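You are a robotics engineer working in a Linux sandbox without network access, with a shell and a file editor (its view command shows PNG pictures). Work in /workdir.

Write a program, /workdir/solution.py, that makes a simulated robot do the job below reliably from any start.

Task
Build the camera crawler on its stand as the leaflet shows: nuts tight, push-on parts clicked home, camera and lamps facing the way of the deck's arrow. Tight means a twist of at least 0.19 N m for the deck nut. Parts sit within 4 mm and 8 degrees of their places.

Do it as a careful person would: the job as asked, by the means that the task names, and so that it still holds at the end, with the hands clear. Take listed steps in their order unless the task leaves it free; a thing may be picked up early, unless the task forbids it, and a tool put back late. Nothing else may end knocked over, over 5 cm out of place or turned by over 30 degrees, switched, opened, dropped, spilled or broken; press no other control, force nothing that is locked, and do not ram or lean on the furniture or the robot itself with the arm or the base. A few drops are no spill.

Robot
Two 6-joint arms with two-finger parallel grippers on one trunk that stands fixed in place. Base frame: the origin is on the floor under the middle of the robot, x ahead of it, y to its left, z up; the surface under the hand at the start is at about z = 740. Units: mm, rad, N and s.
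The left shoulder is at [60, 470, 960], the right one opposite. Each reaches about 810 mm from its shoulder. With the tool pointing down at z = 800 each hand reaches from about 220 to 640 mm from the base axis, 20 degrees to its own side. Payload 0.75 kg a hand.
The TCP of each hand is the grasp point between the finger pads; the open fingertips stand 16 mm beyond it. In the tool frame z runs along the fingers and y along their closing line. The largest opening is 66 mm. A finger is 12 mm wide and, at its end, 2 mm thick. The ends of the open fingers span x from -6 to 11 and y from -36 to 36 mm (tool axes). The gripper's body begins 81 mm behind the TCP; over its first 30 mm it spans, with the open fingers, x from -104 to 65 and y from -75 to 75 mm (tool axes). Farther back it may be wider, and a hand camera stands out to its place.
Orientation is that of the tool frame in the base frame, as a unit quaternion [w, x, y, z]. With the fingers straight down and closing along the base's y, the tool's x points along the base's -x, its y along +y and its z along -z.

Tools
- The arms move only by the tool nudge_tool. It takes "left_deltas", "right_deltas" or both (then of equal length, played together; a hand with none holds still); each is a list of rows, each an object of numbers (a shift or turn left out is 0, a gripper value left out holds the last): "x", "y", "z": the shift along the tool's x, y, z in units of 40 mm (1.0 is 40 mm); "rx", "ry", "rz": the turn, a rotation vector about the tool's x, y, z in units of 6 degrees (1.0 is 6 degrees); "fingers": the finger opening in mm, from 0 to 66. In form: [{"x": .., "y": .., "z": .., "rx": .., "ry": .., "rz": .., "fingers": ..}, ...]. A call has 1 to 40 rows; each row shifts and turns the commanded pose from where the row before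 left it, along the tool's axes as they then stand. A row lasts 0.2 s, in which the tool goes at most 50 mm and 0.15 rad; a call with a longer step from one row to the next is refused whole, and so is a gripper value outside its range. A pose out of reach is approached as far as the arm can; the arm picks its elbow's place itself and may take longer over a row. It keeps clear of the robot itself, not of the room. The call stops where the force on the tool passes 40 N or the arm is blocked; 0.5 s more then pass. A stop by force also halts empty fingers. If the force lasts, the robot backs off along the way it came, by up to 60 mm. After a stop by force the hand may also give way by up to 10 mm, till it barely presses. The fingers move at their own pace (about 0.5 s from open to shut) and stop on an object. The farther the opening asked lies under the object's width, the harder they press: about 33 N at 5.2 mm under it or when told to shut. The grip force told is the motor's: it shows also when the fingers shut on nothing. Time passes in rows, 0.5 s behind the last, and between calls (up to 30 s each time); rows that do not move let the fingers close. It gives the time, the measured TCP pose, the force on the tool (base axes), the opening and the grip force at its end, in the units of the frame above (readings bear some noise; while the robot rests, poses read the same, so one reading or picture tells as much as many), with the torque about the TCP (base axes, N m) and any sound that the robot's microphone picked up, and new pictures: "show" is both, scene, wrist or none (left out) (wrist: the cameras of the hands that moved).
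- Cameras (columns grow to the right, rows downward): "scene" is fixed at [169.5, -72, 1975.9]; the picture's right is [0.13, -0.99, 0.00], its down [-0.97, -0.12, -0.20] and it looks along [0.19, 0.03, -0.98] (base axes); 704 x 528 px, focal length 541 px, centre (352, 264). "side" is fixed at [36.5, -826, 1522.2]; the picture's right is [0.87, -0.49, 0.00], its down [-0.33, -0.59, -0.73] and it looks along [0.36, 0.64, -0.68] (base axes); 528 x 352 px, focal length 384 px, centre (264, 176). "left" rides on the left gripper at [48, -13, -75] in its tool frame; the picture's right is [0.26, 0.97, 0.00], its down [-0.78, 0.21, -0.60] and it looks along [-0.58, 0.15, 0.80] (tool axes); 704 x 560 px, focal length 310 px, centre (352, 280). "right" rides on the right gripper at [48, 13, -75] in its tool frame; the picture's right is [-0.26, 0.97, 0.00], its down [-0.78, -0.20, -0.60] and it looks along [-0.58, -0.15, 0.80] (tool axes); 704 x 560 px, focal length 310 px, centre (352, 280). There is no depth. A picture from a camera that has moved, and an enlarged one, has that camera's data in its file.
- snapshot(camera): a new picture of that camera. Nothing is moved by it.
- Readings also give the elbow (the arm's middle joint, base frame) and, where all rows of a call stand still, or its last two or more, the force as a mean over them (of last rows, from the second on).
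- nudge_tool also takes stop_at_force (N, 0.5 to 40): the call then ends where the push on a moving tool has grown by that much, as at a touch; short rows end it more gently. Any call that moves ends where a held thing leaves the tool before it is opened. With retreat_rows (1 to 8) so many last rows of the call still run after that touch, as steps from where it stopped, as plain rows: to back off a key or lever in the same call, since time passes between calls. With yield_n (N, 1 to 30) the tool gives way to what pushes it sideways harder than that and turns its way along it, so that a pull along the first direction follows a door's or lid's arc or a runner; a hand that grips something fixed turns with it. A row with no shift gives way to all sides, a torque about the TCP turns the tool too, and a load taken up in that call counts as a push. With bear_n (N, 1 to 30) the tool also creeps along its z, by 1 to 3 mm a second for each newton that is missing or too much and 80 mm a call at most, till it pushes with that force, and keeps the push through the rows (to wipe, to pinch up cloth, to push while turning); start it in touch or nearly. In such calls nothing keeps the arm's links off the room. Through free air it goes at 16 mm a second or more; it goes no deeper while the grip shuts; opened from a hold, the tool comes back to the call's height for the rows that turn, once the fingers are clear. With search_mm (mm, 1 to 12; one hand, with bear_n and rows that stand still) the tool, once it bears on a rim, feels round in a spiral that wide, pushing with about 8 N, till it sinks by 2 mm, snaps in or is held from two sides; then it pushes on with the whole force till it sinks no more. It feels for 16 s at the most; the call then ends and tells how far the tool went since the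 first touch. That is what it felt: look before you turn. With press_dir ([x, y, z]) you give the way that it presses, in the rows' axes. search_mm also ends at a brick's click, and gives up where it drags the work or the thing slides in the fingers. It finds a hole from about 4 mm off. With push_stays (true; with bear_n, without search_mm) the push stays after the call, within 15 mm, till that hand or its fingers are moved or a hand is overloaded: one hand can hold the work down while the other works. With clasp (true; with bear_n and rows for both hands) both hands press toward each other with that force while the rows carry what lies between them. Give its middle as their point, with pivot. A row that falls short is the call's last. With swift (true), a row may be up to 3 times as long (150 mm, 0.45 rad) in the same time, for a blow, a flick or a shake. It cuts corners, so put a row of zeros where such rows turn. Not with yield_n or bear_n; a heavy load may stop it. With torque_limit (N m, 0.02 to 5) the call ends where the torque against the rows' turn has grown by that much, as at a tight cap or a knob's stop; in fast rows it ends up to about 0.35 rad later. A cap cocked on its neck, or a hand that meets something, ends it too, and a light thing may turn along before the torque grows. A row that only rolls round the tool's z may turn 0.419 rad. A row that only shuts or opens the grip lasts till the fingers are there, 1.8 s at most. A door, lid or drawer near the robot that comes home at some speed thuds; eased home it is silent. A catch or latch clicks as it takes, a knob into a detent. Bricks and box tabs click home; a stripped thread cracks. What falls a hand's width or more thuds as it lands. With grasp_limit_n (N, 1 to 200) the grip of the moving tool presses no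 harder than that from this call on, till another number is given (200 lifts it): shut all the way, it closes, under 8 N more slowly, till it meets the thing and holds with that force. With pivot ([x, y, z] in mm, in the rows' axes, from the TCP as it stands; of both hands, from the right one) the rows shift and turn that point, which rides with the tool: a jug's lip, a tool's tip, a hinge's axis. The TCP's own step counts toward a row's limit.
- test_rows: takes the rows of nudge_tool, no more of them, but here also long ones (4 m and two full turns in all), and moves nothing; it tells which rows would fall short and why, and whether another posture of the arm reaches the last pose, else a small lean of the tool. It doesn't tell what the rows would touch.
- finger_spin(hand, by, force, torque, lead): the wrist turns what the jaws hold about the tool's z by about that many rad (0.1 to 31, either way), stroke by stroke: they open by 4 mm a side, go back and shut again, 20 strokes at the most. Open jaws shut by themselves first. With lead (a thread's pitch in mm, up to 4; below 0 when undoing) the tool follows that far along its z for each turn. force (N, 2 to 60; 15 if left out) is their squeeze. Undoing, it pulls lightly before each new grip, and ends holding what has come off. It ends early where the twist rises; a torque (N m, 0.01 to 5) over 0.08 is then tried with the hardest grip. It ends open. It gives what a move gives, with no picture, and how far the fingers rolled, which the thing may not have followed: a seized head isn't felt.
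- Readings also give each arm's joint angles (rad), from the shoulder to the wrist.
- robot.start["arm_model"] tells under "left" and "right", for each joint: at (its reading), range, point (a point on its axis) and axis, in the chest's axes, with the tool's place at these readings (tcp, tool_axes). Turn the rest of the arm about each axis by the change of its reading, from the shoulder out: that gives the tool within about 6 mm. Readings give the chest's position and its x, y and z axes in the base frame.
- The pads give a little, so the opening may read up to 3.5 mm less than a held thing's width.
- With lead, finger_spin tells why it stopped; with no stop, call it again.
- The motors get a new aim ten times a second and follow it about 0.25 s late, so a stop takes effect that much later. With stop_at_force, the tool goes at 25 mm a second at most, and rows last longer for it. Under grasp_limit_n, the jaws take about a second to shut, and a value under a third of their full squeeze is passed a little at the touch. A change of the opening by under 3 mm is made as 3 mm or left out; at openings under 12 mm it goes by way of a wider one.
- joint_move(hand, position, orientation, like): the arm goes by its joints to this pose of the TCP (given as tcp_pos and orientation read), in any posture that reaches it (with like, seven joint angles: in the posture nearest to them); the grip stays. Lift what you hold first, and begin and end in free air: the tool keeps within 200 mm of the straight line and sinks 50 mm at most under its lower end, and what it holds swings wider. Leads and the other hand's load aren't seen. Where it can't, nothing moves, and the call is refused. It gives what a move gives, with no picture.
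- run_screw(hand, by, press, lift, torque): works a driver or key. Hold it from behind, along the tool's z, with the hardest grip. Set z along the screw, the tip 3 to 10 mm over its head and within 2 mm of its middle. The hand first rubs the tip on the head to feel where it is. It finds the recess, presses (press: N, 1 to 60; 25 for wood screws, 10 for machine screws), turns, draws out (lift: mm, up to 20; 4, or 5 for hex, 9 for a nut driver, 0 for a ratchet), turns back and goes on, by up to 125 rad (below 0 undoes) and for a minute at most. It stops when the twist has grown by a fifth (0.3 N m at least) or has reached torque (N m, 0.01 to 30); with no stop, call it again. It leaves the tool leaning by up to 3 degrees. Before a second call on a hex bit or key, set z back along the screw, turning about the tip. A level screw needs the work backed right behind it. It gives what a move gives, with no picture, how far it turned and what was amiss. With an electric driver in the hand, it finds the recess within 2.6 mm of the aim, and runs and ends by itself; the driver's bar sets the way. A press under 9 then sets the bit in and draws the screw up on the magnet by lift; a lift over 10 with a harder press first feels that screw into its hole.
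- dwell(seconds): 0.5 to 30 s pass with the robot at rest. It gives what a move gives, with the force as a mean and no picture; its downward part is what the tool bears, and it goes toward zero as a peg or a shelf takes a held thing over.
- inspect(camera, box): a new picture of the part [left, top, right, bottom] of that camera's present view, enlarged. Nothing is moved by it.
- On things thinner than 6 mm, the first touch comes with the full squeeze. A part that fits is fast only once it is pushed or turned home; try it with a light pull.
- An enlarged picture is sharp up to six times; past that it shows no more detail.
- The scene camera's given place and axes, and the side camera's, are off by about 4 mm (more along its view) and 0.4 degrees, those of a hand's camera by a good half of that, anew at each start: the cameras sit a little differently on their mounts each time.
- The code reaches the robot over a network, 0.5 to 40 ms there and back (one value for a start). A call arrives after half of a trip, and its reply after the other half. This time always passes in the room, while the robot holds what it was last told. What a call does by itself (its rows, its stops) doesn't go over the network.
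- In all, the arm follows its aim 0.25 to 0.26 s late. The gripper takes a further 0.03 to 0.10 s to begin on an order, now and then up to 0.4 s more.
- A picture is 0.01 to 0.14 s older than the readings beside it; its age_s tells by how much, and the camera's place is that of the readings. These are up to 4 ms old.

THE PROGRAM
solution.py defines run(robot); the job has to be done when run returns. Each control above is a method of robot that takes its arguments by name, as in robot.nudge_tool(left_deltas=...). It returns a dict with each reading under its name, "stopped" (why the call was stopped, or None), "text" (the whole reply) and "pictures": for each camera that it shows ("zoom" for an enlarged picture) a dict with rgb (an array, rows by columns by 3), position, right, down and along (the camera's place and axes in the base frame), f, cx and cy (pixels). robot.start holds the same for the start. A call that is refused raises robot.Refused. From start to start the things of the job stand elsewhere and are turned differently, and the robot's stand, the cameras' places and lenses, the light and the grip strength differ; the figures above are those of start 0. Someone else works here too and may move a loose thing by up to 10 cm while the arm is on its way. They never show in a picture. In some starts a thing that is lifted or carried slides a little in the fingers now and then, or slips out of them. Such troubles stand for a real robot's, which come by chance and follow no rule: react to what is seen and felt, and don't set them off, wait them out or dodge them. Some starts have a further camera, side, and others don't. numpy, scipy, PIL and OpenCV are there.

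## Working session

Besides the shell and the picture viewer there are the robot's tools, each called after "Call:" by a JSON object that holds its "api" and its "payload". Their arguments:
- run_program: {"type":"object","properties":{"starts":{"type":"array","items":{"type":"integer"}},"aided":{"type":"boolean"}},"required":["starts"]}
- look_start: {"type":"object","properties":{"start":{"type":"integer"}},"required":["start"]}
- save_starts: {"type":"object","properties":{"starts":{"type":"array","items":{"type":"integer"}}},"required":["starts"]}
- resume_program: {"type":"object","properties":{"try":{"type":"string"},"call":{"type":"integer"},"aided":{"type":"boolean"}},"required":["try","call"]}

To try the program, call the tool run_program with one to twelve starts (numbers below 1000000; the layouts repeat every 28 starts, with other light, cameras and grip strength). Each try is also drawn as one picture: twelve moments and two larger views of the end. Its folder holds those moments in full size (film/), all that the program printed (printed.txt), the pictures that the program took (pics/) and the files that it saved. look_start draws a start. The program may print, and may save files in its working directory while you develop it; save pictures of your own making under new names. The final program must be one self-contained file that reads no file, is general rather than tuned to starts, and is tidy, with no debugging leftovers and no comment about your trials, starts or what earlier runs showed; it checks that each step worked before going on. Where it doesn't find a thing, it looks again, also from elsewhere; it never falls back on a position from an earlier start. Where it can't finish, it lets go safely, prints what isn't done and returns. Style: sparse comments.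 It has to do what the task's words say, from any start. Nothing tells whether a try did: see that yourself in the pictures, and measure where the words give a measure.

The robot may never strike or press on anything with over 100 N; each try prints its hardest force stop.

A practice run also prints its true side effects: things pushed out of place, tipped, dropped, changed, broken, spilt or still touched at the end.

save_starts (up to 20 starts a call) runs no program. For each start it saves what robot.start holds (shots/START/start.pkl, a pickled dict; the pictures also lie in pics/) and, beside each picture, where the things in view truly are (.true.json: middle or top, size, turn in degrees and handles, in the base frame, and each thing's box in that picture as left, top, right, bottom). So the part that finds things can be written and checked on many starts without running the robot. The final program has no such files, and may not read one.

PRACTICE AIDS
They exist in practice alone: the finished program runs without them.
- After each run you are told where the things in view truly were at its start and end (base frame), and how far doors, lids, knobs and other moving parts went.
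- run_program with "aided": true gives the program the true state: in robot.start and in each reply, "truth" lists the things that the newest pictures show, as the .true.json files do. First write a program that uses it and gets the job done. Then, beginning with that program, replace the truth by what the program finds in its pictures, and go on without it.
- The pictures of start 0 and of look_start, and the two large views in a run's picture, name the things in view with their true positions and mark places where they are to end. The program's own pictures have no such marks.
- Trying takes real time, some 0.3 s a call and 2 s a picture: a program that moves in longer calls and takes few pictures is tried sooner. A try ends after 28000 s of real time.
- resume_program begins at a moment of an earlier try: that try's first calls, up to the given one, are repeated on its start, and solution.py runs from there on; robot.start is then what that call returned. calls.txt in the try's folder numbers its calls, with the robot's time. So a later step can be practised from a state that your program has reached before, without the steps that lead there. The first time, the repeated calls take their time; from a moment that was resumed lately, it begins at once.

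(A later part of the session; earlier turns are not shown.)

Call:
{"api": "run_program", "payload": {"starts": [14,15,16,17,18,19,20,21,22,23,24,25], "aided": true}}

```text
start 14: the program ran to its end; ended at 4 s after 11 calls; force stops 0; side effects: none; picture: runs/014_start14/film.png
truly, at the start (base frame, mm): work stand middle [577.0, 256.0, 768.0], turned 167.0 degrees; crawler chassis middle [448.0, 617.0, 779.0], turned 165.0 degrees; drive wheel unit middle [620.0, -277.0, 768.0], turned -1.0 degrees; drive wheel unit middle [529.0, -89.0, 787.0], turned -90.0 degrees; drive wheel unit middle [512.0, 95.0, 768.0], turned -140.0 degrees; drive wheel unit middle [690.0, -201.0, 768.0], turned -179.0 degrees; battery pack middle [413.0, 487.0, 762.0], turned -87.0 degrees; crawler bumper middle [376.0, 63.0, 750.0], turned 81.0 degrees; crawler bumper middle [533.0, -324.0, 750.0], turned -14.0 degrees; crawler deck middle [557.0, 462.0, 769.0], turned 0.0 degrees; roll bar middle [517.0, -163.0, 799.0], turned 0.0 degrees; roll bar middle [517.0, -209.0, 799.0], turned 0.0 degrees; radio receiver middle [533.0, 363.0, 752.0], turned 32.0 degrees; mast camera middle [621.0, 125.0, 760.0], turned 37.0 degrees; deck nut middle [478.0, -279.0, 752.0], turned -132.0 degrees; deck nut middle [302.0, -146.0, 752.0], turned 164.0 degrees
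truly, at the end (base frame, mm): work stand middle [577.0, 256.0, 768.0], turned 167.0 degrees; crawler chassis middle [448.0, 617.0, 779.0], turned 165.0 degrees; drive wheel unit middle [620.0, -277.0, 768.0], turned -1.0 degrees; drive wheel unit middle [529.0, -89.0, 787.0], turned -90.0 degrees; drive wheel unit middle [512.0, 95.0, 768.0], turned -140.0 degrees; drive wheel unit middle [690.0, -201.0, 768.0], turned -179.0 degrees; battery pack middle [413.0, 487.0, 762.0], turned -87.0 degrees; crawler bumper middle [376.0, 63.0, 750.0], turned 81.0 degrees; crawler bumper middle [533.0, -324.0, 750.0], turned -14.0 degrees; crawler deck middle [557.0, 462.0, 769.0], turned 0.0 degrees; roll bar middle [517.0, -163.0, 799.0], turned 0.0 degrees; roll bar middle [517.0, -209.0, 799.0], turned 0.0 degrees; radio receiver middle [533.0, 363.0, 752.0], turned 32.0 degrees; mast camera middle [621.0, 125.0, 760.0], turned 37.0 degrees; deck nut middle [478.0, -279.0, 752.0], turned -132.0 degrees; deck nut middle [302.0, -146.0, 752.0], turned 164.0 degrees

start 15: the program ran to its end; ended at 4 s after 11 calls; force stops 0; side effects: none; picture: runs/014_start15/film.png
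truly, at the start (base frame, mm): work stand middle [579.0, 46.0, 768.0], turned -24.0 degrees; crawler chassis middle [558.0, 471.0, 778.0], turned 77.0 degrees; drive wheel unit middle [563.0, -465.0, 769.0], turned 176.0 degrees; drive wheel unit middle [529.0, -289.0, 787.0], turned -90.0 degrees; drive wheel unit middle [716.0, -235.0, 768.0], turned 19.0 degrees; drive wheel unit middle [567.0, -126.0, 768.0], turned 90.0 degrees; battery pack middle [421.0, 210.0, 762.0], turned -105.0 degrees; crawler bumper middle [349.0, -380.0, 759.0], turned -47.0 degrees; crawler bumper middle [317.0, -216.0, 756.0], turned -13.0 degrees; crawler deck middle [561.0, 255.0, 769.0], turned 0.0 degrees; roll bar middle [517.0, -363.0, 799.0], turned 0.0 degrees; roll bar middle [517.0, -409.0, 799.0], turned 0.0 degrees; radio receiver middle [337.0, 5.0, 752.0], turned 55.0 degrees; mast camera middle [454.0, -134.0, 761.0], turned -92.0 degrees; deck nut middle [423.0, 63.0, 752.0], turned 100.0 degrees; deck nut middle [410.0, 7.0, 752.0], turned 148.0 degrees
truly, at the end (base frame, mm): work stand middle [579.0, 46.0, 768.0], turned -24.0 degrees; crawler chassis middle [558.0, 471.0, 778.0], turned 77.0 degrees; drive wheel unit middle [563.0, -465.0, 769.0], turned 176.0 degrees; drive wheel unit middle [529.0, -289.0, 787.0], turned -90.0 degrees; drive wheel unit middle [716.0, -235.0, 768.0], turned 19.0 degrees; drive wheel unit middle [567.0, -126.0, 768.0], turned 90.0 degrees; battery pack middle [421.0, 210.0, 762.0], turned -105.0 degrees; crawler bumper middle [349.0, -380.0, 759.0], turned -47.0 degrees; crawler bumper middle [317.0, -216.0, 756.0], turned -13.0 degrees; crawler deck middle [561.0, 255.0, 769.0], turned 0.0 degrees; roll bar middle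 [517.0, -363.0, 799.0], turned 0.0 degrees; roll bar middle [517.0, -409.0, 799.0], turned 0.0 degrees; radio receiver middle [337.0, 5.0, 752.0], turned 55.0 degrees; mast camera middle [454.0, -134.0, 761.0], turned -92.0 degrees; deck nut middle [423.0, 63.0, 752.0], turned 100.0 degrees; deck nut middle [410.0, 7.0, 752.0], turned 148.0 degrees

start 16: the program ran to its end; ended at 4 s after 11 calls; force stops 0; side effects: none; picture: runs/014_start16/film.png
truly, at the start (base frame, mm): work stand middle [579.0, -14.0, 768.0], turned 36.0 degrees; crawler chassis middle [454.0, 435.0, 779.0], turned 174.0 degrees; drive wheel unit middle [697.0, -402.0, 768.0], turned -163.0 degrees; drive wheel unit middle [514.0, -288.0, 787.0], turned -89.0 degrees; drive wheel unit middle [636.0, -257.0, 787.0], turned 88.0 degrees; drive wheel unit middle [571.0, -487.0, 768.0], turned 10.0 degrees; battery pack middle [417.0, 277.0, 762.0], turned -87.0 degrees; crawler bumper middle [353.0, -376.0, 759.0], turned 6.0 degrees; crawler bumper middle [419.0, -438.0, 758.0], turned -25.0 degrees; crawler deck middle [564.0, 227.0, 764.0], turned -133.0 degrees; roll bar middle [504.0, -362.0, 799.0], turned 1.0 degrees; roll bar middle [505.0, -408.0, 799.0], turned 1.0 degrees; radio receiver middle [412.0, 183.0, 752.0], turned -96.0 degrees; mast camera middle [581.0, -159.0, 760.0], turned -178.0 degrees; deck nut middle [412.0, -26.0, 752.0], turned 119.0 degrees; deck nut middle [317.0, -294.0, 761.0], turned 121.0 degrees
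truly, at the end (base frame, mm): work stand middle [579.0, -14.0, 768.0], turned 36.0 degrees; crawler chassis middle [454.0, 435.0, 779.0], turned 174.0 degrees; drive wheel unit middle [697.0, -402.0, 768.0], turned -163.0 degrees; drive wheel unit middle [514.0, -288.0, 787.0], turned -89.0 degrees; drive wheel unit middle [636.0, -257.0, 787.0], turned 88.0 degrees; drive wheel unit middle [571.0, -487.0, 768.0], turned 10.0 degrees; battery pack middle [417.0, 277.0, 762.0], turned -87.0 degrees; crawler bumper middle [353.0, -376.0, 759.0], turned 6.0 degrees; crawler bumper middle [419.0, -438.0, 758.0], turned -25.0 degrees; crawler deck middle [564.0, 227.0, 764.0], turned -133.0 degrees; roll bar middle [504.0, -362.0, 799.0], turned 1.0 degrees; roll bar middle [505.0, -408.0, 799.0], turned 1.0 degrees; radio receiver middle [412.0, 183.0, 752.0], turned -96.0 degrees; mast camera middle [581.0, -159.0, 760.0], turned -178.0 degrees; deck nut middle [412.0, -26.0, 752.0], turned 119.0 degrees; deck nut middle [317.0, -294.0, 761.0], turned 121.0 degrees

start 17: the program ran to its end; ended at 4 s after 8 calls; force stops 0; side effects: none; picture: runs/014_start17/film.png
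truly, at the start (base frame, mm): work stand middle [531.0, 130.0, 768.0], turned 78.0 degrees; crawler chassis middle [387.0, 582.0, 778.0], turned 155.0 degrees; drive wheel unit middle [516.0, -33.0, 770.0], turned 65.0 degrees; drive wheel unit middle [479.0, -189.0, 787.0], turned -90.0 degrees; drive wheel unit middle [653.0, -332.0, 768.0], turned 88.0 degrees; drive wheel unit middle [305.0, -42.0, 772.0], turned 160.0 degrees; battery pack middle [370.0, 362.0, 762.0], turned -90.0 degrees; crawler bumper middle [356.0, -426.0, 750.0], turned 106.0 degrees; crawler bumper middle [333.0, -311.0, 759.0], turned -90.0 degrees; crawler deck middle [512.0, 322.0, 769.0], turned 14.0 degrees; roll bar middle [467.0, -263.0, 799.0], turned 0.0 degrees; roll bar middle [467.0, -309.0, 799.0], turned 0.0 degrees; radio receiver middle [296.0, 258.0, 752.0], turned -121.0 degrees; mast camera middle [339.0, -241.0, 769.0], turned -92.0 degrees; deck nut middle [411.0, 14.0, 752.0], turned -120.0 degrees; deck nut middle [433.0, -78.0, 761.0], turned -102.0 degrees
truly, at the end (base frame, mm): work stand middle [531.0, 130.0, 768.0], turned 78.0 degrees; crawler chassis middle [387.0, 582.0, 778.0], turned 155.0 degrees; drive wheel unit middle [516.0, -33.0, 770.0], turned 65.0 degrees; drive wheel unit middle [479.0, -189.0, 787.0], turned -90.0 degrees; drive wheel unit middle [653.0, -332.0, 768.0], turned 88.0 degrees; drive wheel unit middle [305.0, -42.0, 772.0], turned 160.0 degrees; battery pack middle [370.0, 362.0, 762.0], turned -90.0 degrees; crawler bumper middle [356.0, -426.0, 750.0], turned 106.0 degrees; crawler bumper middle [333.0, -311.0, 759.0], turned -90.0 degrees; crawler deck middle [512.0, 322.0, 769.0], turned 14.0 degrees; roll bar middle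 [467.0, -263.0, 799.0], turned 0.0 degrees; roll bar middle [467.0, -309.0, 799.0], turned 0.0 degrees; radio receiver middle [296.0, 258.0, 752.0], turned -121.0 degrees; mast camera middle [339.0, -241.0, 769.0], turned -92.0 degrees; deck nut middle [411.0, 14.0, 752.0], turned -120.0 degrees; deck nut middle [433.0, -78.0, 761.0], turned -102.0 degrees

start 18: the program ran to its end; ended at 4 s after 11 calls; force stops 0; side effects: none; picture: runs/014_start18/film.png
truly, at the start (base frame, mm): work stand middle [488.0, 196.0, 768.0], turned -149.0 degrees; crawler chassis middle [438.0, 648.0, 779.0], turned 42.0 degrees; drive wheel unit middle [479.0, -51.0, 787.0], turned -90.0 degrees; drive wheel unit middle [479.0, -139.0, 787.0], turned -90.0 degrees; drive wheel unit middle [653.0, -298.0, 768.0], turned 164.0 degrees; drive wheel unit middle [569.0, -139.0, 787.0], turned -90.0 degrees; battery pack middle [370.0, 439.0, 762.0], turned -88.0 degrees; crawler bumper middle [566.0, -391.0, 750.0], turned -74.0 degrees; crawler bumper middle [306.0, -126.0, 759.0], turned -60.0 degrees; crawler deck middle [507.0, 443.0, 769.0], turned 2.0 degrees; roll bar middle [467.0, -213.0, 799.0], turned 0.0 degrees; roll bar middle [467.0, -259.0, 799.0], turned 0.0 degrees; radio receiver middle [349.0, 282.0, 752.0], turned -104.0 degrees; mast camera middle [588.0, 23.0, 763.0], turned 68.0 degrees; deck nut middle [468.0, 54.0, 752.0], turned 104.0 degrees; deck nut middle [263.0, -202.0, 752.0], turned 31.0 degrees
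truly, at the end (base frame, mm): work stand middle [488.0, 196.0, 768.0], turned -149.0 degrees; crawler chassis middle [438.0, 648.0, 779.0], turned 42.0 degrees; drive wheel unit middle [479.0, -51.0, 787.0], turned -90.0 degrees; drive wheel unit middle [479.0, -139.0, 787.0], turned -90.0 degrees; drive wheel unit middle [653.0, -298.0, 768.0], turned 164.0 degrees; drive wheel unit middle [569.0, -139.0, 787.0], turned -90.0 degrees; battery pack middle [370.0, 439.0, 762.0], turned -88.0 degrees; crawler bumper middle [566.0, -391.0, 750.0], turned -74.0 degrees; crawler bumper middle [306.0, -126.0, 759.0], turned -60.0 degrees; crawler deck middle [507.0, 443.0, 769.0], turned 2.0 degrees; roll bar middle [467.0, -213.0, 799.0], turned 0.0 degrees; roll bar middle [467.0, -259.0, 799.0], turned 0.0 degrees; radio receiver middle [349.0, 282.0, 752.0], turned -104.0 degrees; mast camera middle [588.0, 23.0, 763.0], turned 68.0 degrees; deck nut middle [468.0, 54.0, 752.0], turned 104.0 degrees; deck nut middle [263.0, -202.0, 752.0], turned 31.0 degrees

start 19: the program ran to its end; ended at 4 s after 11 calls; force stops 0; side effects: none; picture: runs/014_start19/film.png
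truly, at the start (base frame, mm): work stand middle [502.0, 31.0, 768.0], turned 72.0 degrees; crawler chassis middle [444.0, 555.0, 779.0], turned -145.0 degrees; drive wheel unit middle [504.0, -149.0, 787.0], turned -90.0 degrees; drive wheel unit middle [503.0, -237.0, 787.0], turned -90.0 degrees; drive wheel unit middle [594.0, -149.0, 787.0], turned -90.0 degrees; drive wheel unit middle [630.0, -283.0, 775.0], turned 86.0 degrees; battery pack middle [442.0, 360.0, 762.0], turned -89.0 degrees; crawler bumper middle [627.0, -498.0, 750.0], turned 83.0 degrees; crawler bumper middle [333.0, -205.0, 759.0], turned 40.0 degrees; crawler deck middle [541.0, 300.0, 764.0], turned 81.0 degrees; roll bar middle [491.0, -311.0, 799.0], turned 0.0 degrees; roll bar middle [491.0, -357.0, 799.0], turned 0.0 degrees; radio receiver middle [360.0, 318.0, 761.0], turned -173.0 degrees; mast camera middle [619.0, -411.0, 763.0], turned -113.0 degrees; deck nut middle [363.0, -448.0, 752.0], turned -8.0 degrees; deck nut middle [326.0, -40.0, 752.0], turned -126.0 degrees
truly, at the end (base frame, mm): work stand middle [502.0, 31.0, 768.0], turned 72.0 degrees; crawler chassis middle [444.0, 555.0, 779.0], turned -145.0 degrees; drive wheel unit middle [504.0, -149.0, 787.0], turned -90.0 degrees; drive wheel unit middle [503.0, -237.0, 787.0], turned -90.0 degrees; drive wheel unit middle [594.0, -149.0, 787.0], turned -90.0 degrees; drive wheel unit middle [630.0, -283.0, 775.0], turned 86.0 degrees; battery pack middle [442.0, 360.0, 762.0], turned -89.0 degrees; crawler bumper middle [627.0, -498.0, 750.0], turned 83.0 degrees; crawler bumper middle [333.0, -205.0, 759.0], turned 40.0 degrees; crawler deck middle [541.0, 300.0, 764.0], turned 81.0 degrees; roll bar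 middle [491.0, -311.0, 799.0], turned 0.0 degrees; roll bar middle [491.0, -357.0, 799.0], turned 0.0 degrees; radio receiver middle [360.0, 318.0, 761.0], turned -173.0 degrees; mast camera middle [619.0, -411.0, 763.0], turned -113.0 degrees; deck nut middle [363.0, -448.0, 752.0], turned -8.0 degrees; deck nut middle [326.0, -40.0, 752.0], turned -126.0 degrees

start 20: the program ran to its end; ended at 4 s after 11 calls; force stops 0; side effects: none; picture: runs/014_start20/film.png
truly, at the start (base frame, mm): work stand middle [511.0, -26.0, 768.0], turned 179.0 degrees; crawler chassis middle [441.0, 458.0, 779.0], turned 77.0 degrees; drive wheel unit middle [505.0, -125.0, 771.0], turned 12.0 degrees; drive wheel unit middle [529.0, -289.0, 787.0], turned -90.0 degrees; drive wheel unit middle [619.0, -201.0, 787.0], turned -90.0 degrees; drive wheel unit middle [634.0, -318.0, 787.0], turned 45.0 degrees; battery pack middle [408.0, 257.0, 762.0], turned -93.0 degrees; crawler bumper middle [383.0, -359.0, 759.0], turned -90.0 degrees; crawler bumper middle [458.0, -501.0, 750.0], turned -128.0 degrees; crawler deck middle [545.0, 250.0, 769.0], turned -3.0 degrees; roll bar middle [517.0, -363.0, 799.0], turned 0.0 degrees; roll bar middle [517.0, -409.0, 799.0], turned 0.0 degrees; radio receiver middle [321.0, 289.0, 761.0], turned 21.0 degrees; mast camera middle [673.0, -447.0, 760.0], turned 5.0 degrees; deck nut middle [299.0, -404.0, 752.0], turned 10.0 degrees; deck nut middle [351.0, -80.0, 752.0], turned -53.0 degrees
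truly, at the end (base frame, mm): work stand middle [511.0, -26.0, 768.0], turned 179.0 degrees; crawler chassis middle [441.0, 458.0, 779.0], turned 77.0 degrees; drive wheel unit middle [505.0, -125.0, 771.0], turned 12.0 degrees; drive wheel unit middle [529.0, -289.0, 787.0], turned -90.0 degrees; drive wheel unit middle [619.0, -201.0, 787.0], turned -90.0 degrees; drive wheel unit middle [634.0, -318.0, 787.0], turned 45.0 degrees; battery pack middle [408.0, 257.0, 762.0], turned -93.0 degrees; crawler bumper middle [383.0, -359.0, 759.0], turned -90.0 degrees; crawler bumper middle [458.0, -501.0, 750.0], turned -128.0 degrees; crawler deck middle [545.0, 250.0, 769.0], turned -3.0 degrees; roll bar middle [517.0, -363.0, 799.0], turned 0.0 degrees; roll bar middle [517.0, -409.0, 799.0], turned 0.0 degrees; radio receiver middle [321.0, 289.0, 761.0], turned 21.0 degrees; mast camera middle [673.0, -447.0, 760.0], turned 5.0 degrees; deck nut middle [299.0, -404.0, 752.0], turned 10.0 degrees; deck nut middle [351.0, -80.0, 752.0], turned -53.0 degrees

start 21: the program ran to its end; ended at 4 s after 11 calls; force stops 0; side effects: none; picture: runs/014_start21/film.png
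truly, at the start (base frame, mm): work stand middle [561.0, 108.0, 768.0], turned 166.0 degrees; crawler chassis middle [463.0, 599.0, 779.0], turned -158.0 degrees; drive wheel unit middle [351.0, 27.0, 768.0], turned 176.0 degrees; drive wheel unit middle [510.0, -186.0, 787.0], turned -91.0 degrees; drive wheel unit middle [518.0, -3.0, 768.0], turned 2.0 degrees; drive wheel unit middle [600.0, -187.0, 787.0], turned -91.0 degrees; battery pack middle [440.0, 381.0, 762.0], turned -93.0 degrees; crawler bumper middle [645.0, -397.0, 750.0], turned 159.0 degrees; crawler bumper middle [342.0, -228.0, 759.0], turned -126.0 degrees; crawler deck middle [581.0, 410.0, 769.0], turned -2.0 degrees; roll bar middle [498.0, -260.0, 799.0], turned -1.0 degrees; roll bar middle [497.0, -306.0, 799.0], turned -1.0 degrees; radio receiver middle [658.0, 212.0, 752.0], turned -79.0 degrees; mast camera middle [540.0, -406.0, 760.0], turned 174.0 degrees; deck nut middle [412.0, 161.0, 752.0], turned 137.0 degrees; deck nut middle [468.0, -363.0, 752.0], turned 142.0 degrees
truly, at the end (base frame, mm): work stand middle [561.0, 108.0, 768.0], turned 166.0 degrees; crawler chassis middle [463.0, 599.0, 779.0], turned -158.0 degrees; drive wheel unit middle [351.0, 27.0, 768.0], turned 176.0 degrees; drive wheel unit middle [510.0, -186.0, 787.0], turned -91.0 degrees; drive wheel unit middle [518.0, -3.0, 768.0], turned 2.0 degrees; drive wheel unit middle [600.0, -187.0, 787.0], turned -91.0 degrees; battery pack middle [440.0, 381.0, 762.0], turned -93.0 degrees; crawler bumper middle [645.0, -397.0, 750.0], turned 159.0 degrees; crawler bumper middle [342.0, -228.0, 759.0], turned -126.0 degrees; crawler deck middle [581.0, 410.0, 769.0], turned -2.0 degrees; roll bar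 middle [498.0, -260.0, 799.0], turned -1.0 degrees; roll bar middle [497.0, -306.0, 799.0], turned -1.0 degrees; radio receiver middle [658.0, 212.0, 752.0], turned -79.0 degrees; mast camera middle [540.0, -406.0, 760.0], turned 174.0 degrees; deck nut middle [412.0, 161.0, 752.0], turned 137.0 degrees; deck nut middle [468.0, -363.0, 752.0], turned 142.0 degrees

start 22: the program ran to its end; ended at 4 s after 11 calls; force stops 0; side effects: none; picture: runs/014_start22/film.png
truly, at the start (base frame, mm): work stand middle [572.0, -75.0, 768.0], turned 50.0 degrees; crawler chassis middle [530.0, 436.0, 778.0], turned 84.0 degrees; drive wheel unit middle [433.0, 14.0, 768.0], turned -93.0 degrees; drive wheel unit middle [518.0, -338.0, 787.0], turned -95.0 degrees; drive wheel unit middle [615.0, -258.0, 787.0], turned -95.0 degrees; drive wheel unit middle [608.0, -346.0, 787.0], turned -95.0 degrees; battery pack middle [409.0, 215.0, 762.0], turned -91.0 degrees; crawler bumper middle [366.0, -395.0, 759.0], turned -95.0 degrees; crawler bumper middle [615.0, -576.0, 750.0], turned -28.0 degrees; crawler deck middle [546.0, 214.0, 769.0], turned -1.0 degrees; roll bar middle [500.0, -410.0, 799.0], turned -5.0 degrees; roll bar middle [496.0, -456.0, 799.0], turned -5.0 degrees; radio receiver middle [320.0, 310.0, 761.0], turned 117.0 degrees; mast camera middle [773.0, -497.0, 760.0], turned 130.0 degrees; deck nut middle [314.0, 86.0, 752.0], turned -126.0 degrees; deck nut middle [386.0, -284.0, 761.0], turned -35.0 degrees
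truly, at the end (base frame, mm): work stand middle [572.0, -75.0, 768.0], turned 50.0 degrees; crawler chassis middle [530.0, 436.0, 778.0], turned 84.0 degrees; drive wheel unit middle [433.0, 14.0, 768.0], turned -93.0 degrees; drive wheel unit middle [518.0, -338.0, 787.0], turned -95.0 degrees; drive wheel unit middle [615.0, -258.0, 787.0], turned -95.0 degrees; drive wheel unit middle [608.0, -346.0, 787.0], turned -95.0 degrees; battery pack middle [409.0, 215.0, 762.0], turned -91.0 degrees; crawler bumper middle [366.0, -395.0, 759.0], turned -95.0 degrees; crawler bumper middle [615.0, -576.0, 750.0], turned -28.0 degrees; crawler deck middle [546.0, 214.0, 769.0], turned -1.0 degrees; roll bar middle [500.0, -410.0, 799.0], turned -5.0 degrees; roll bar middle [496.0, -456.0, 799.0], turned -5.0 degrees; radio receiver middle [320.0, 310.0, 761.0], turned 117.0 degrees; mast camera middle [773.0, -497.0, 760.0], turned 130.0 degrees; deck nut middle [314.0, 86.0, 752.0], turned -126.0 degrees; deck nut middle [386.0, -284.0, 761.0], turned -35.0 degrees

start 23: the program ran to its end; ended at 4 s after 8 calls; force stops 0; side effects: none; picture: runs/014_start23/film.png
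truly, at the start (base frame, mm): work stand middle [616.0, 167.0, 768.0], turned -8.0 degrees; crawler chassis middle [555.0, 497.0, 779.0], turned -1.0 degrees; drive wheel unit middle [567.0, -44.0, 771.0], turned -80.0 degrees; drive wheel unit middle [579.0, -189.0, 787.0], turned -90.0 degrees; drive wheel unit middle [583.0, -393.0, 768.0], turned -142.0 degrees; drive wheel unit middle [686.0, -326.0, 778.0], turned 9.0 degrees; battery pack middle [465.0, 294.0, 761.0], turned 115.0 degrees; crawler bumper middle [383.0, -272.0, 759.0], turned -58.0 degrees; crawler bumper middle [355.0, -138.0, 750.0], turned 179.0 degrees; crawler deck middle [620.0, 297.0, 764.0], turned -1.0 degrees; roll bar middle [567.0, -263.0, 799.0], turned 0.0 degrees; roll bar middle [567.0, -309.0, 799.0], turned 0.0 degrees; radio receiver middle [427.0, 18.0, 752.0], turned 57.0 degrees; mast camera middle [475.0, -406.0, 760.0], turned -152.0 degrees; deck nut middle [680.0, -234.0, 761.0], turned -57.0 degrees; deck nut middle [658.0, -66.0, 761.0], turned -28.0 degrees
truly, at the end (base frame, mm): work stand middle [616.0, 167.0, 768.0], turned -8.0 degrees; crawler chassis middle [555.0, 497.0, 779.0], turned -1.0 degrees; drive wheel unit middle [567.0, -44.0, 771.0], turned -80.0 degrees; drive wheel unit middle [579.0, -189.0, 787.0], turned -90.0 degrees; drive wheel unit middle [583.0, -393.0, 768.0], turned -142.0 degrees; drive wheel unit middle [686.0, -326.0, 778.0], turned 9.0 degrees; battery pack middle [465.0, 294.0, 761.0], turned 115.0 degrees; crawler bumper middle [383.0, -272.0, 759.0], turned -58.0 degrees; crawler bumper middle [355.0, -138.0, 750.0], turned 179.0 degrees; crawler deck middle [620.0, 297.0, 764.0], turned -1.0 degrees; roll bar middle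 [567.0, -263.0, 799.0], turned 0.0 degrees; roll bar middle [567.0, -309.0, 799.0], turned 0.0 degrees; radio receiver middle [427.0, 18.0, 752.0], turned 57.0 degrees; mast camera middle [475.0, -406.0, 760.0], turned -152.0 degrees; deck nut middle [680.0, -234.0, 761.0], turned -57.0 degrees; deck nut middle [658.0, -66.0, 761.0], turned -28.0 degrees

start 24: the program ran to its end; ended at 4 s after 11 calls; force stops 0; side effects: none; picture: runs/014_start24/film.png
truly, at the start (base frame, mm): work stand middle [501.0, 151.0, 768.0], turned 179.0 degrees; crawler chassis middle [537.0, 641.0, 778.0], turned -109.0 degrees; drive wheel unit middle [536.0, 28.0, 769.0], turned -27.0 degrees; drive wheel unit middle [529.0, -139.0, 787.0], turned -90.0 degrees; drive wheel unit middle [619.0, -51.0, 787.0], turned -90.0 degrees; drive wheel unit middle [619.0, -139.0, 787.0], turned -90.0 degrees; battery pack middle [425.0, 417.0, 762.0], turned -89.0 degrees; crawler bumper middle [338.0, -384.0, 750.0], turned -165.0 degrees; crawler bumper middle [354.0, -264.0, 759.0], turned -179.0 degrees; crawler deck middle [562.0, 420.0, 769.0], turned 1.0 degrees; roll bar middle [517.0, -213.0, 799.0], turned 0.0 degrees; roll bar middle [517.0, -259.0, 799.0], turned 0.0 degrees; radio receiver middle [437.0, 254.0, 752.0], turned -139.0 degrees; mast camera middle [630.0, -296.0, 764.0], turned -101.0 degrees; deck nut middle [639.0, 32.0, 752.0], turned -160.0 degrees; deck nut middle [334.0, 58.0, 752.0], turned 170.0 degrees
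truly, at the end (base frame, mm): work stand middle [501.0, 151.0, 768.0], turned 179.0 degrees; crawler chassis middle [537.0, 641.0, 778.0], turned -109.0 degrees; drive wheel unit middle [536.0, 28.0, 769.0], turned -27.0 degrees; drive wheel unit middle [529.0, -139.0, 787.0], turned -90.0 degrees; drive wheel unit middle [619.0, -51.0, 787.0], turned -90.0 degrees; drive wheel unit middle [619.0, -139.0, 787.0], turned -90.0 degrees; battery pack middle [425.0, 417.0, 762.0], turned -89.0 degrees; crawler bumper middle [338.0, -384.0, 750.0], turned -165.0 degrees; crawler bumper middle [354.0, -264.0, 759.0], turned -179.0 degrees; crawler deck middle [562.0, 420.0, 769.0], turned 1.0 degrees; roll bar middle [517.0, -213.0, 799.0], turned 0.0 degrees; roll bar middle [517.0, -259.0, 799.0], turned 0.0 degrees; radio receiver middle [437.0, 254.0, 752.0], turned -139.0 degrees; mast camera middle [630.0, -296.0, 764.0], turned -101.0 degrees; deck nut middle [639.0, 32.0, 752.0], turned -160.0 degrees; deck nut middle [334.0, 58.0, 752.0], turned 170.0 degrees

start 25: the program ran to its end; ended at 4 s after 11 calls; force stops 0; side effects: none; picture: runs/014_start25/film.png
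truly, at the start (base frame, mm): work stand middle [510.0, 143.0, 768.0], turned 23.0 degrees; crawler chassis middle [412.0, 591.0, 778.0], turned 10.0 degrees; drive wheel unit middle [479.0, -101.0, 787.0], turned -90.0 degrees; drive wheel unit middle [479.0, -189.0, 787.0], turned -90.0 degrees; drive wheel unit middle [550.0, -30.0, 768.0], turned 93.0 degrees; drive wheel unit middle [666.0, -161.0, 768.0], turned -171.0 degrees; battery pack middle [376.0, 382.0, 762.0], turned -86.0 degrees; crawler bumper middle [392.0, -395.0, 750.0], turned -12.0 degrees; crawler bumper middle [363.0, -224.0, 759.0], turned -93.0 degrees; crawler deck middle [513.0, 391.0, 769.0], turned 4.0 degrees; roll bar middle [467.0, -263.0, 799.0], turned 0.0 degrees; roll bar middle [467.0, -309.0, 799.0], turned 0.0 degrees; radio receiver middle [453.0, 275.0, 752.0], turned -82.0 degrees; mast camera middle [609.0, -305.0, 769.0], turned -2.0 degrees; deck nut middle [286.0, -31.0, 752.0], turned 164.0 degrees; deck nut middle [372.0, 114.0, 752.0], turned -35.0 degrees
truly, at the end (base frame, mm): work stand middle [510.0, 143.0, 768.0], turned 23.0 degrees; crawler chassis middle [412.0, 591.0, 778.0], turned 10.0 degrees; drive wheel unit middle [479.0, -101.0, 787.0], turned -90.0 degrees; drive wheel unit middle [479.0, -189.0, 787.0], turned -90.0 degrees; drive wheel unit middle [550.0, -30.0, 768.0], turned 93.0 degrees; drive wheel unit middle [666.0, -161.0, 768.0], turned -171.0 degrees; battery pack middle [376.0, 382.0, 762.0], turned -86.0 degrees; crawler bumper middle [392.0, -395.0, 750.0], turned -12.0 degrees; crawler bumper middle [363.0, -224.0, 759.0], turned -93.0 degrees; crawler deck middle [513.0, 391.0, 769.0], turned 4.0 degrees; roll bar middle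 [467.0, -263.0, 799.0], turned 0.0 degrees; roll bar middle [467.0, -309.0, 799.0], turned 0.0 degrees; radio receiver middle [453.0, 275.0, 752.0], turned -82.0 degrees; mast camera middle [609.0, -305.0, 769.0], turned -2.0 degrees; deck nut middle [286.0, -31.0, 752.0], turned 164.0 degrees; deck nut middle [372.0, 114.0, 752.0], turned -35.0 degrees
```

Call:
{"api": "run_program", "payload": {"starts": [26,27], "aided": true}}

```text
start 26: the program ran to its end; ended at 4 s after 11 calls; force stops 0; side effects: none; picture: runs/015_start26/film.png
truly, at the start (base frame, mm): work stand middle [552.0, 87.0, 768.0], turned -126.0 degrees; crawler chassis middle [454.0, 556.0, 779.0], turned 81.0 degrees; drive wheel unit middle [529.0, -101.0, 787.0], turned -90.0 degrees; drive wheel unit middle [529.0, -189.0, 787.0], turned -90.0 degrees; drive wheel unit middle [720.0, -309.0, 768.0], turned -8.0 degrees; drive wheel unit middle [619.0, -189.0, 787.0], turned -90.0 degrees; battery pack middle [409.0, 364.0, 762.0], turned -93.0 degrees; crawler bumper middle [336.0, -113.0, 759.0], turned -93.0 degrees; crawler bumper middle [383.0, -311.0, 759.0], turned -90.0 degrees; crawler deck middle [546.0, 356.0, 769.0], turned -3.0 degrees; roll bar middle [517.0, -263.0, 799.0], turned 0.0 degrees; roll bar middle [517.0, -309.0, 799.0], turned 0.0 degrees; radio receiver middle [440.0, 246.0, 752.0], turned 120.0 degrees; mast camera middle [337.0, -183.0, 769.0], turned 157.0 degrees; deck nut middle [644.0, -406.0, 752.0], turned -122.0 degrees; deck nut middle [431.0, 97.0, 752.0], turned 39.0 degrees
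truly, at the end (base frame, mm): work stand middle [552.0, 87.0, 768.0], turned -126.0 degrees; crawler chassis middle [454.0, 556.0, 779.0], turned 81.0 degrees; drive wheel unit middle [529.0, -101.0, 787.0], turned -90.0 degrees; drive wheel unit middle [529.0, -189.0, 787.0], turned -90.0 degrees; drive wheel unit middle [720.0, -309.0, 768.0], turned -8.0 degrees; drive wheel unit middle [619.0, -189.0, 787.0], turned -90.0 degrees; battery pack middle [409.0, 364.0, 762.0], turned -93.0 degrees; crawler bumper middle [336.0, -113.0, 759.0], turned -93.0 degrees; crawler bumper middle [383.0, -311.0, 759.0], turned -90.0 degrees; crawler deck middle [546.0, 356.0, 769.0], turned -3.0 degrees; roll bar middle [517.0, -263.0, 799.0], turned 0.0 degrees; roll bar middle [517.0, -309.0, 799.0], turned 0.0 degrees; radio receiver middle [440.0, 246.0, 752.0], turned 120.0 degrees; mast camera middle [337.0, -183.0, 769.0], turned 157.0 degrees; deck nut middle [644.0, -406.0, 752.0], turned -122.0 degrees; deck nut middle [431.0, 97.0, 752.0], turned 39.0 degrees

start 27: the program ran to its end; ended at 4 s after 11 calls; force stops 0; side effects: none; picture: runs/015_start27/film.png
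truly, at the start (base frame, mm): work stand middle [594.0, 156.0, 768.0], turned 87.0 degrees; crawler chassis middle [436.0, 557.0, 779.0], turned -142.0 degrees; drive wheel unit middle [452.0, 126.0, 768.0], turned 69.0 degrees; drive wheel unit middle [529.0, -189.0, 787.0], turned -90.0 degrees; drive wheel unit middle [619.0, -101.0, 787.0], turned -90.0 degrees; drive wheel unit middle [619.0, -189.0, 787.0], turned -90.0 degrees; battery pack middle [410.0, 366.0, 762.0], turned -88.0 degrees; crawler bumper middle [403.0, 24.0, 750.0], turned -114.0 degrees; crawler bumper middle [477.0, -396.0, 750.0], turned 158.0 degrees; crawler deck middle [547.0, 371.0, 769.0], turned 2.0 degrees; roll bar middle [517.0, -263.0, 799.0], turned 0.0 degrees; roll bar middle [517.0, -309.0, 799.0], turned 0.0 degrees; radio receiver middle [320.0, 53.0, 752.0], turned 87.0 degrees; mast camera middle [661.0, -343.0, 763.0], turned -38.0 degrees; deck nut middle [397.0, -236.0, 761.0], turned 174.0 degrees; deck nut middle [358.0, -375.0, 752.0], turned 27.0 degrees
truly, at the end (base frame, mm): work stand middle [594.0, 156.0, 768.0], turned 87.0 degrees; crawler chassis middle [436.0, 557.0, 779.0], turned -142.0 degrees; drive wheel unit middle [452.0, 126.0, 768.0], turned 69.0 degrees; drive wheel unit middle [529.0, -189.0, 787.0], turned -90.0 degrees; drive wheel unit middle [619.0, -101.0, 787.0], turned -90.0 degrees; drive wheel unit middle [619.0, -189.0, 787.0], turned -90.0 degrees; battery pack middle [410.0, 366.0, 762.0], turned -88.0 degrees; crawler bumper middle [403.0, 24.0, 750.0], turned -114.0 degrees; crawler bumper middle [477.0, -396.0, 750.0], turned 158.0 degrees; crawler deck middle [547.0, 371.0, 769.0], turned 2.0 degrees; roll bar middle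 [517.0, -263.0, 799.0], turned 0.0 degrees; roll bar middle [517.0, -309.0, 799.0], turned 0.0 degrees; radio receiver middle [320.0, 53.0, 752.0], turned 87.0 degrees; mast camera middle [661.0, -343.0, 763.0], turned -38.0 degrees; deck nut middle [397.0, -236.0, 761.0], turned 174.0 degrees; deck nut middle [358.0, -375.0, 752.0], turned 27.0 degrees
```

```bash
cd /workdir; ls; ls dev; wc -l dev/*.py
```

```text
dev
pics
runs
shots
solution.py
start0
tab.py
base0.py
data.py
e1.py
e2.py
e3.py
exp0.py
mk.sh
mont.py
o10.pkl
o10r.pkl
o9.pkl
obs_scene.pkl
p1_geom.py
p2_vision.py
p3_kin.py
par.json
pm.py
t1.py
t10.py
t11.py
t12.py
t13.py
t2.py
t3.py
t4.py
t5.py
t6.py
t7.py
t8.py
t9.py
util.py
   52 dev/base0.py
    7 dev/data.py
   34 dev/e1.py
   16 dev/e2.py
   16 dev/e3.py
   41 dev/exp0.py
   11 dev/mont.py
  214 dev/p1_geom.py
  219 dev/p2_vision.py
   54 dev/p3_kin.py
  140 dev/pm.py
    9 dev/t1.py
   23 dev/t10.py
   12 dev/t11.py
   24 dev/t12.py
   17 dev/t13.py
   31 dev/t2.py
   23 dev/t3.py
   17 dev/t4.py
   21 dev/t5.py
    9 dev/t6.py
    5 dev/t7.py
   15 dev/t8.py
   17 dev/t9.py
   26 dev/util.py
 1053 total
```

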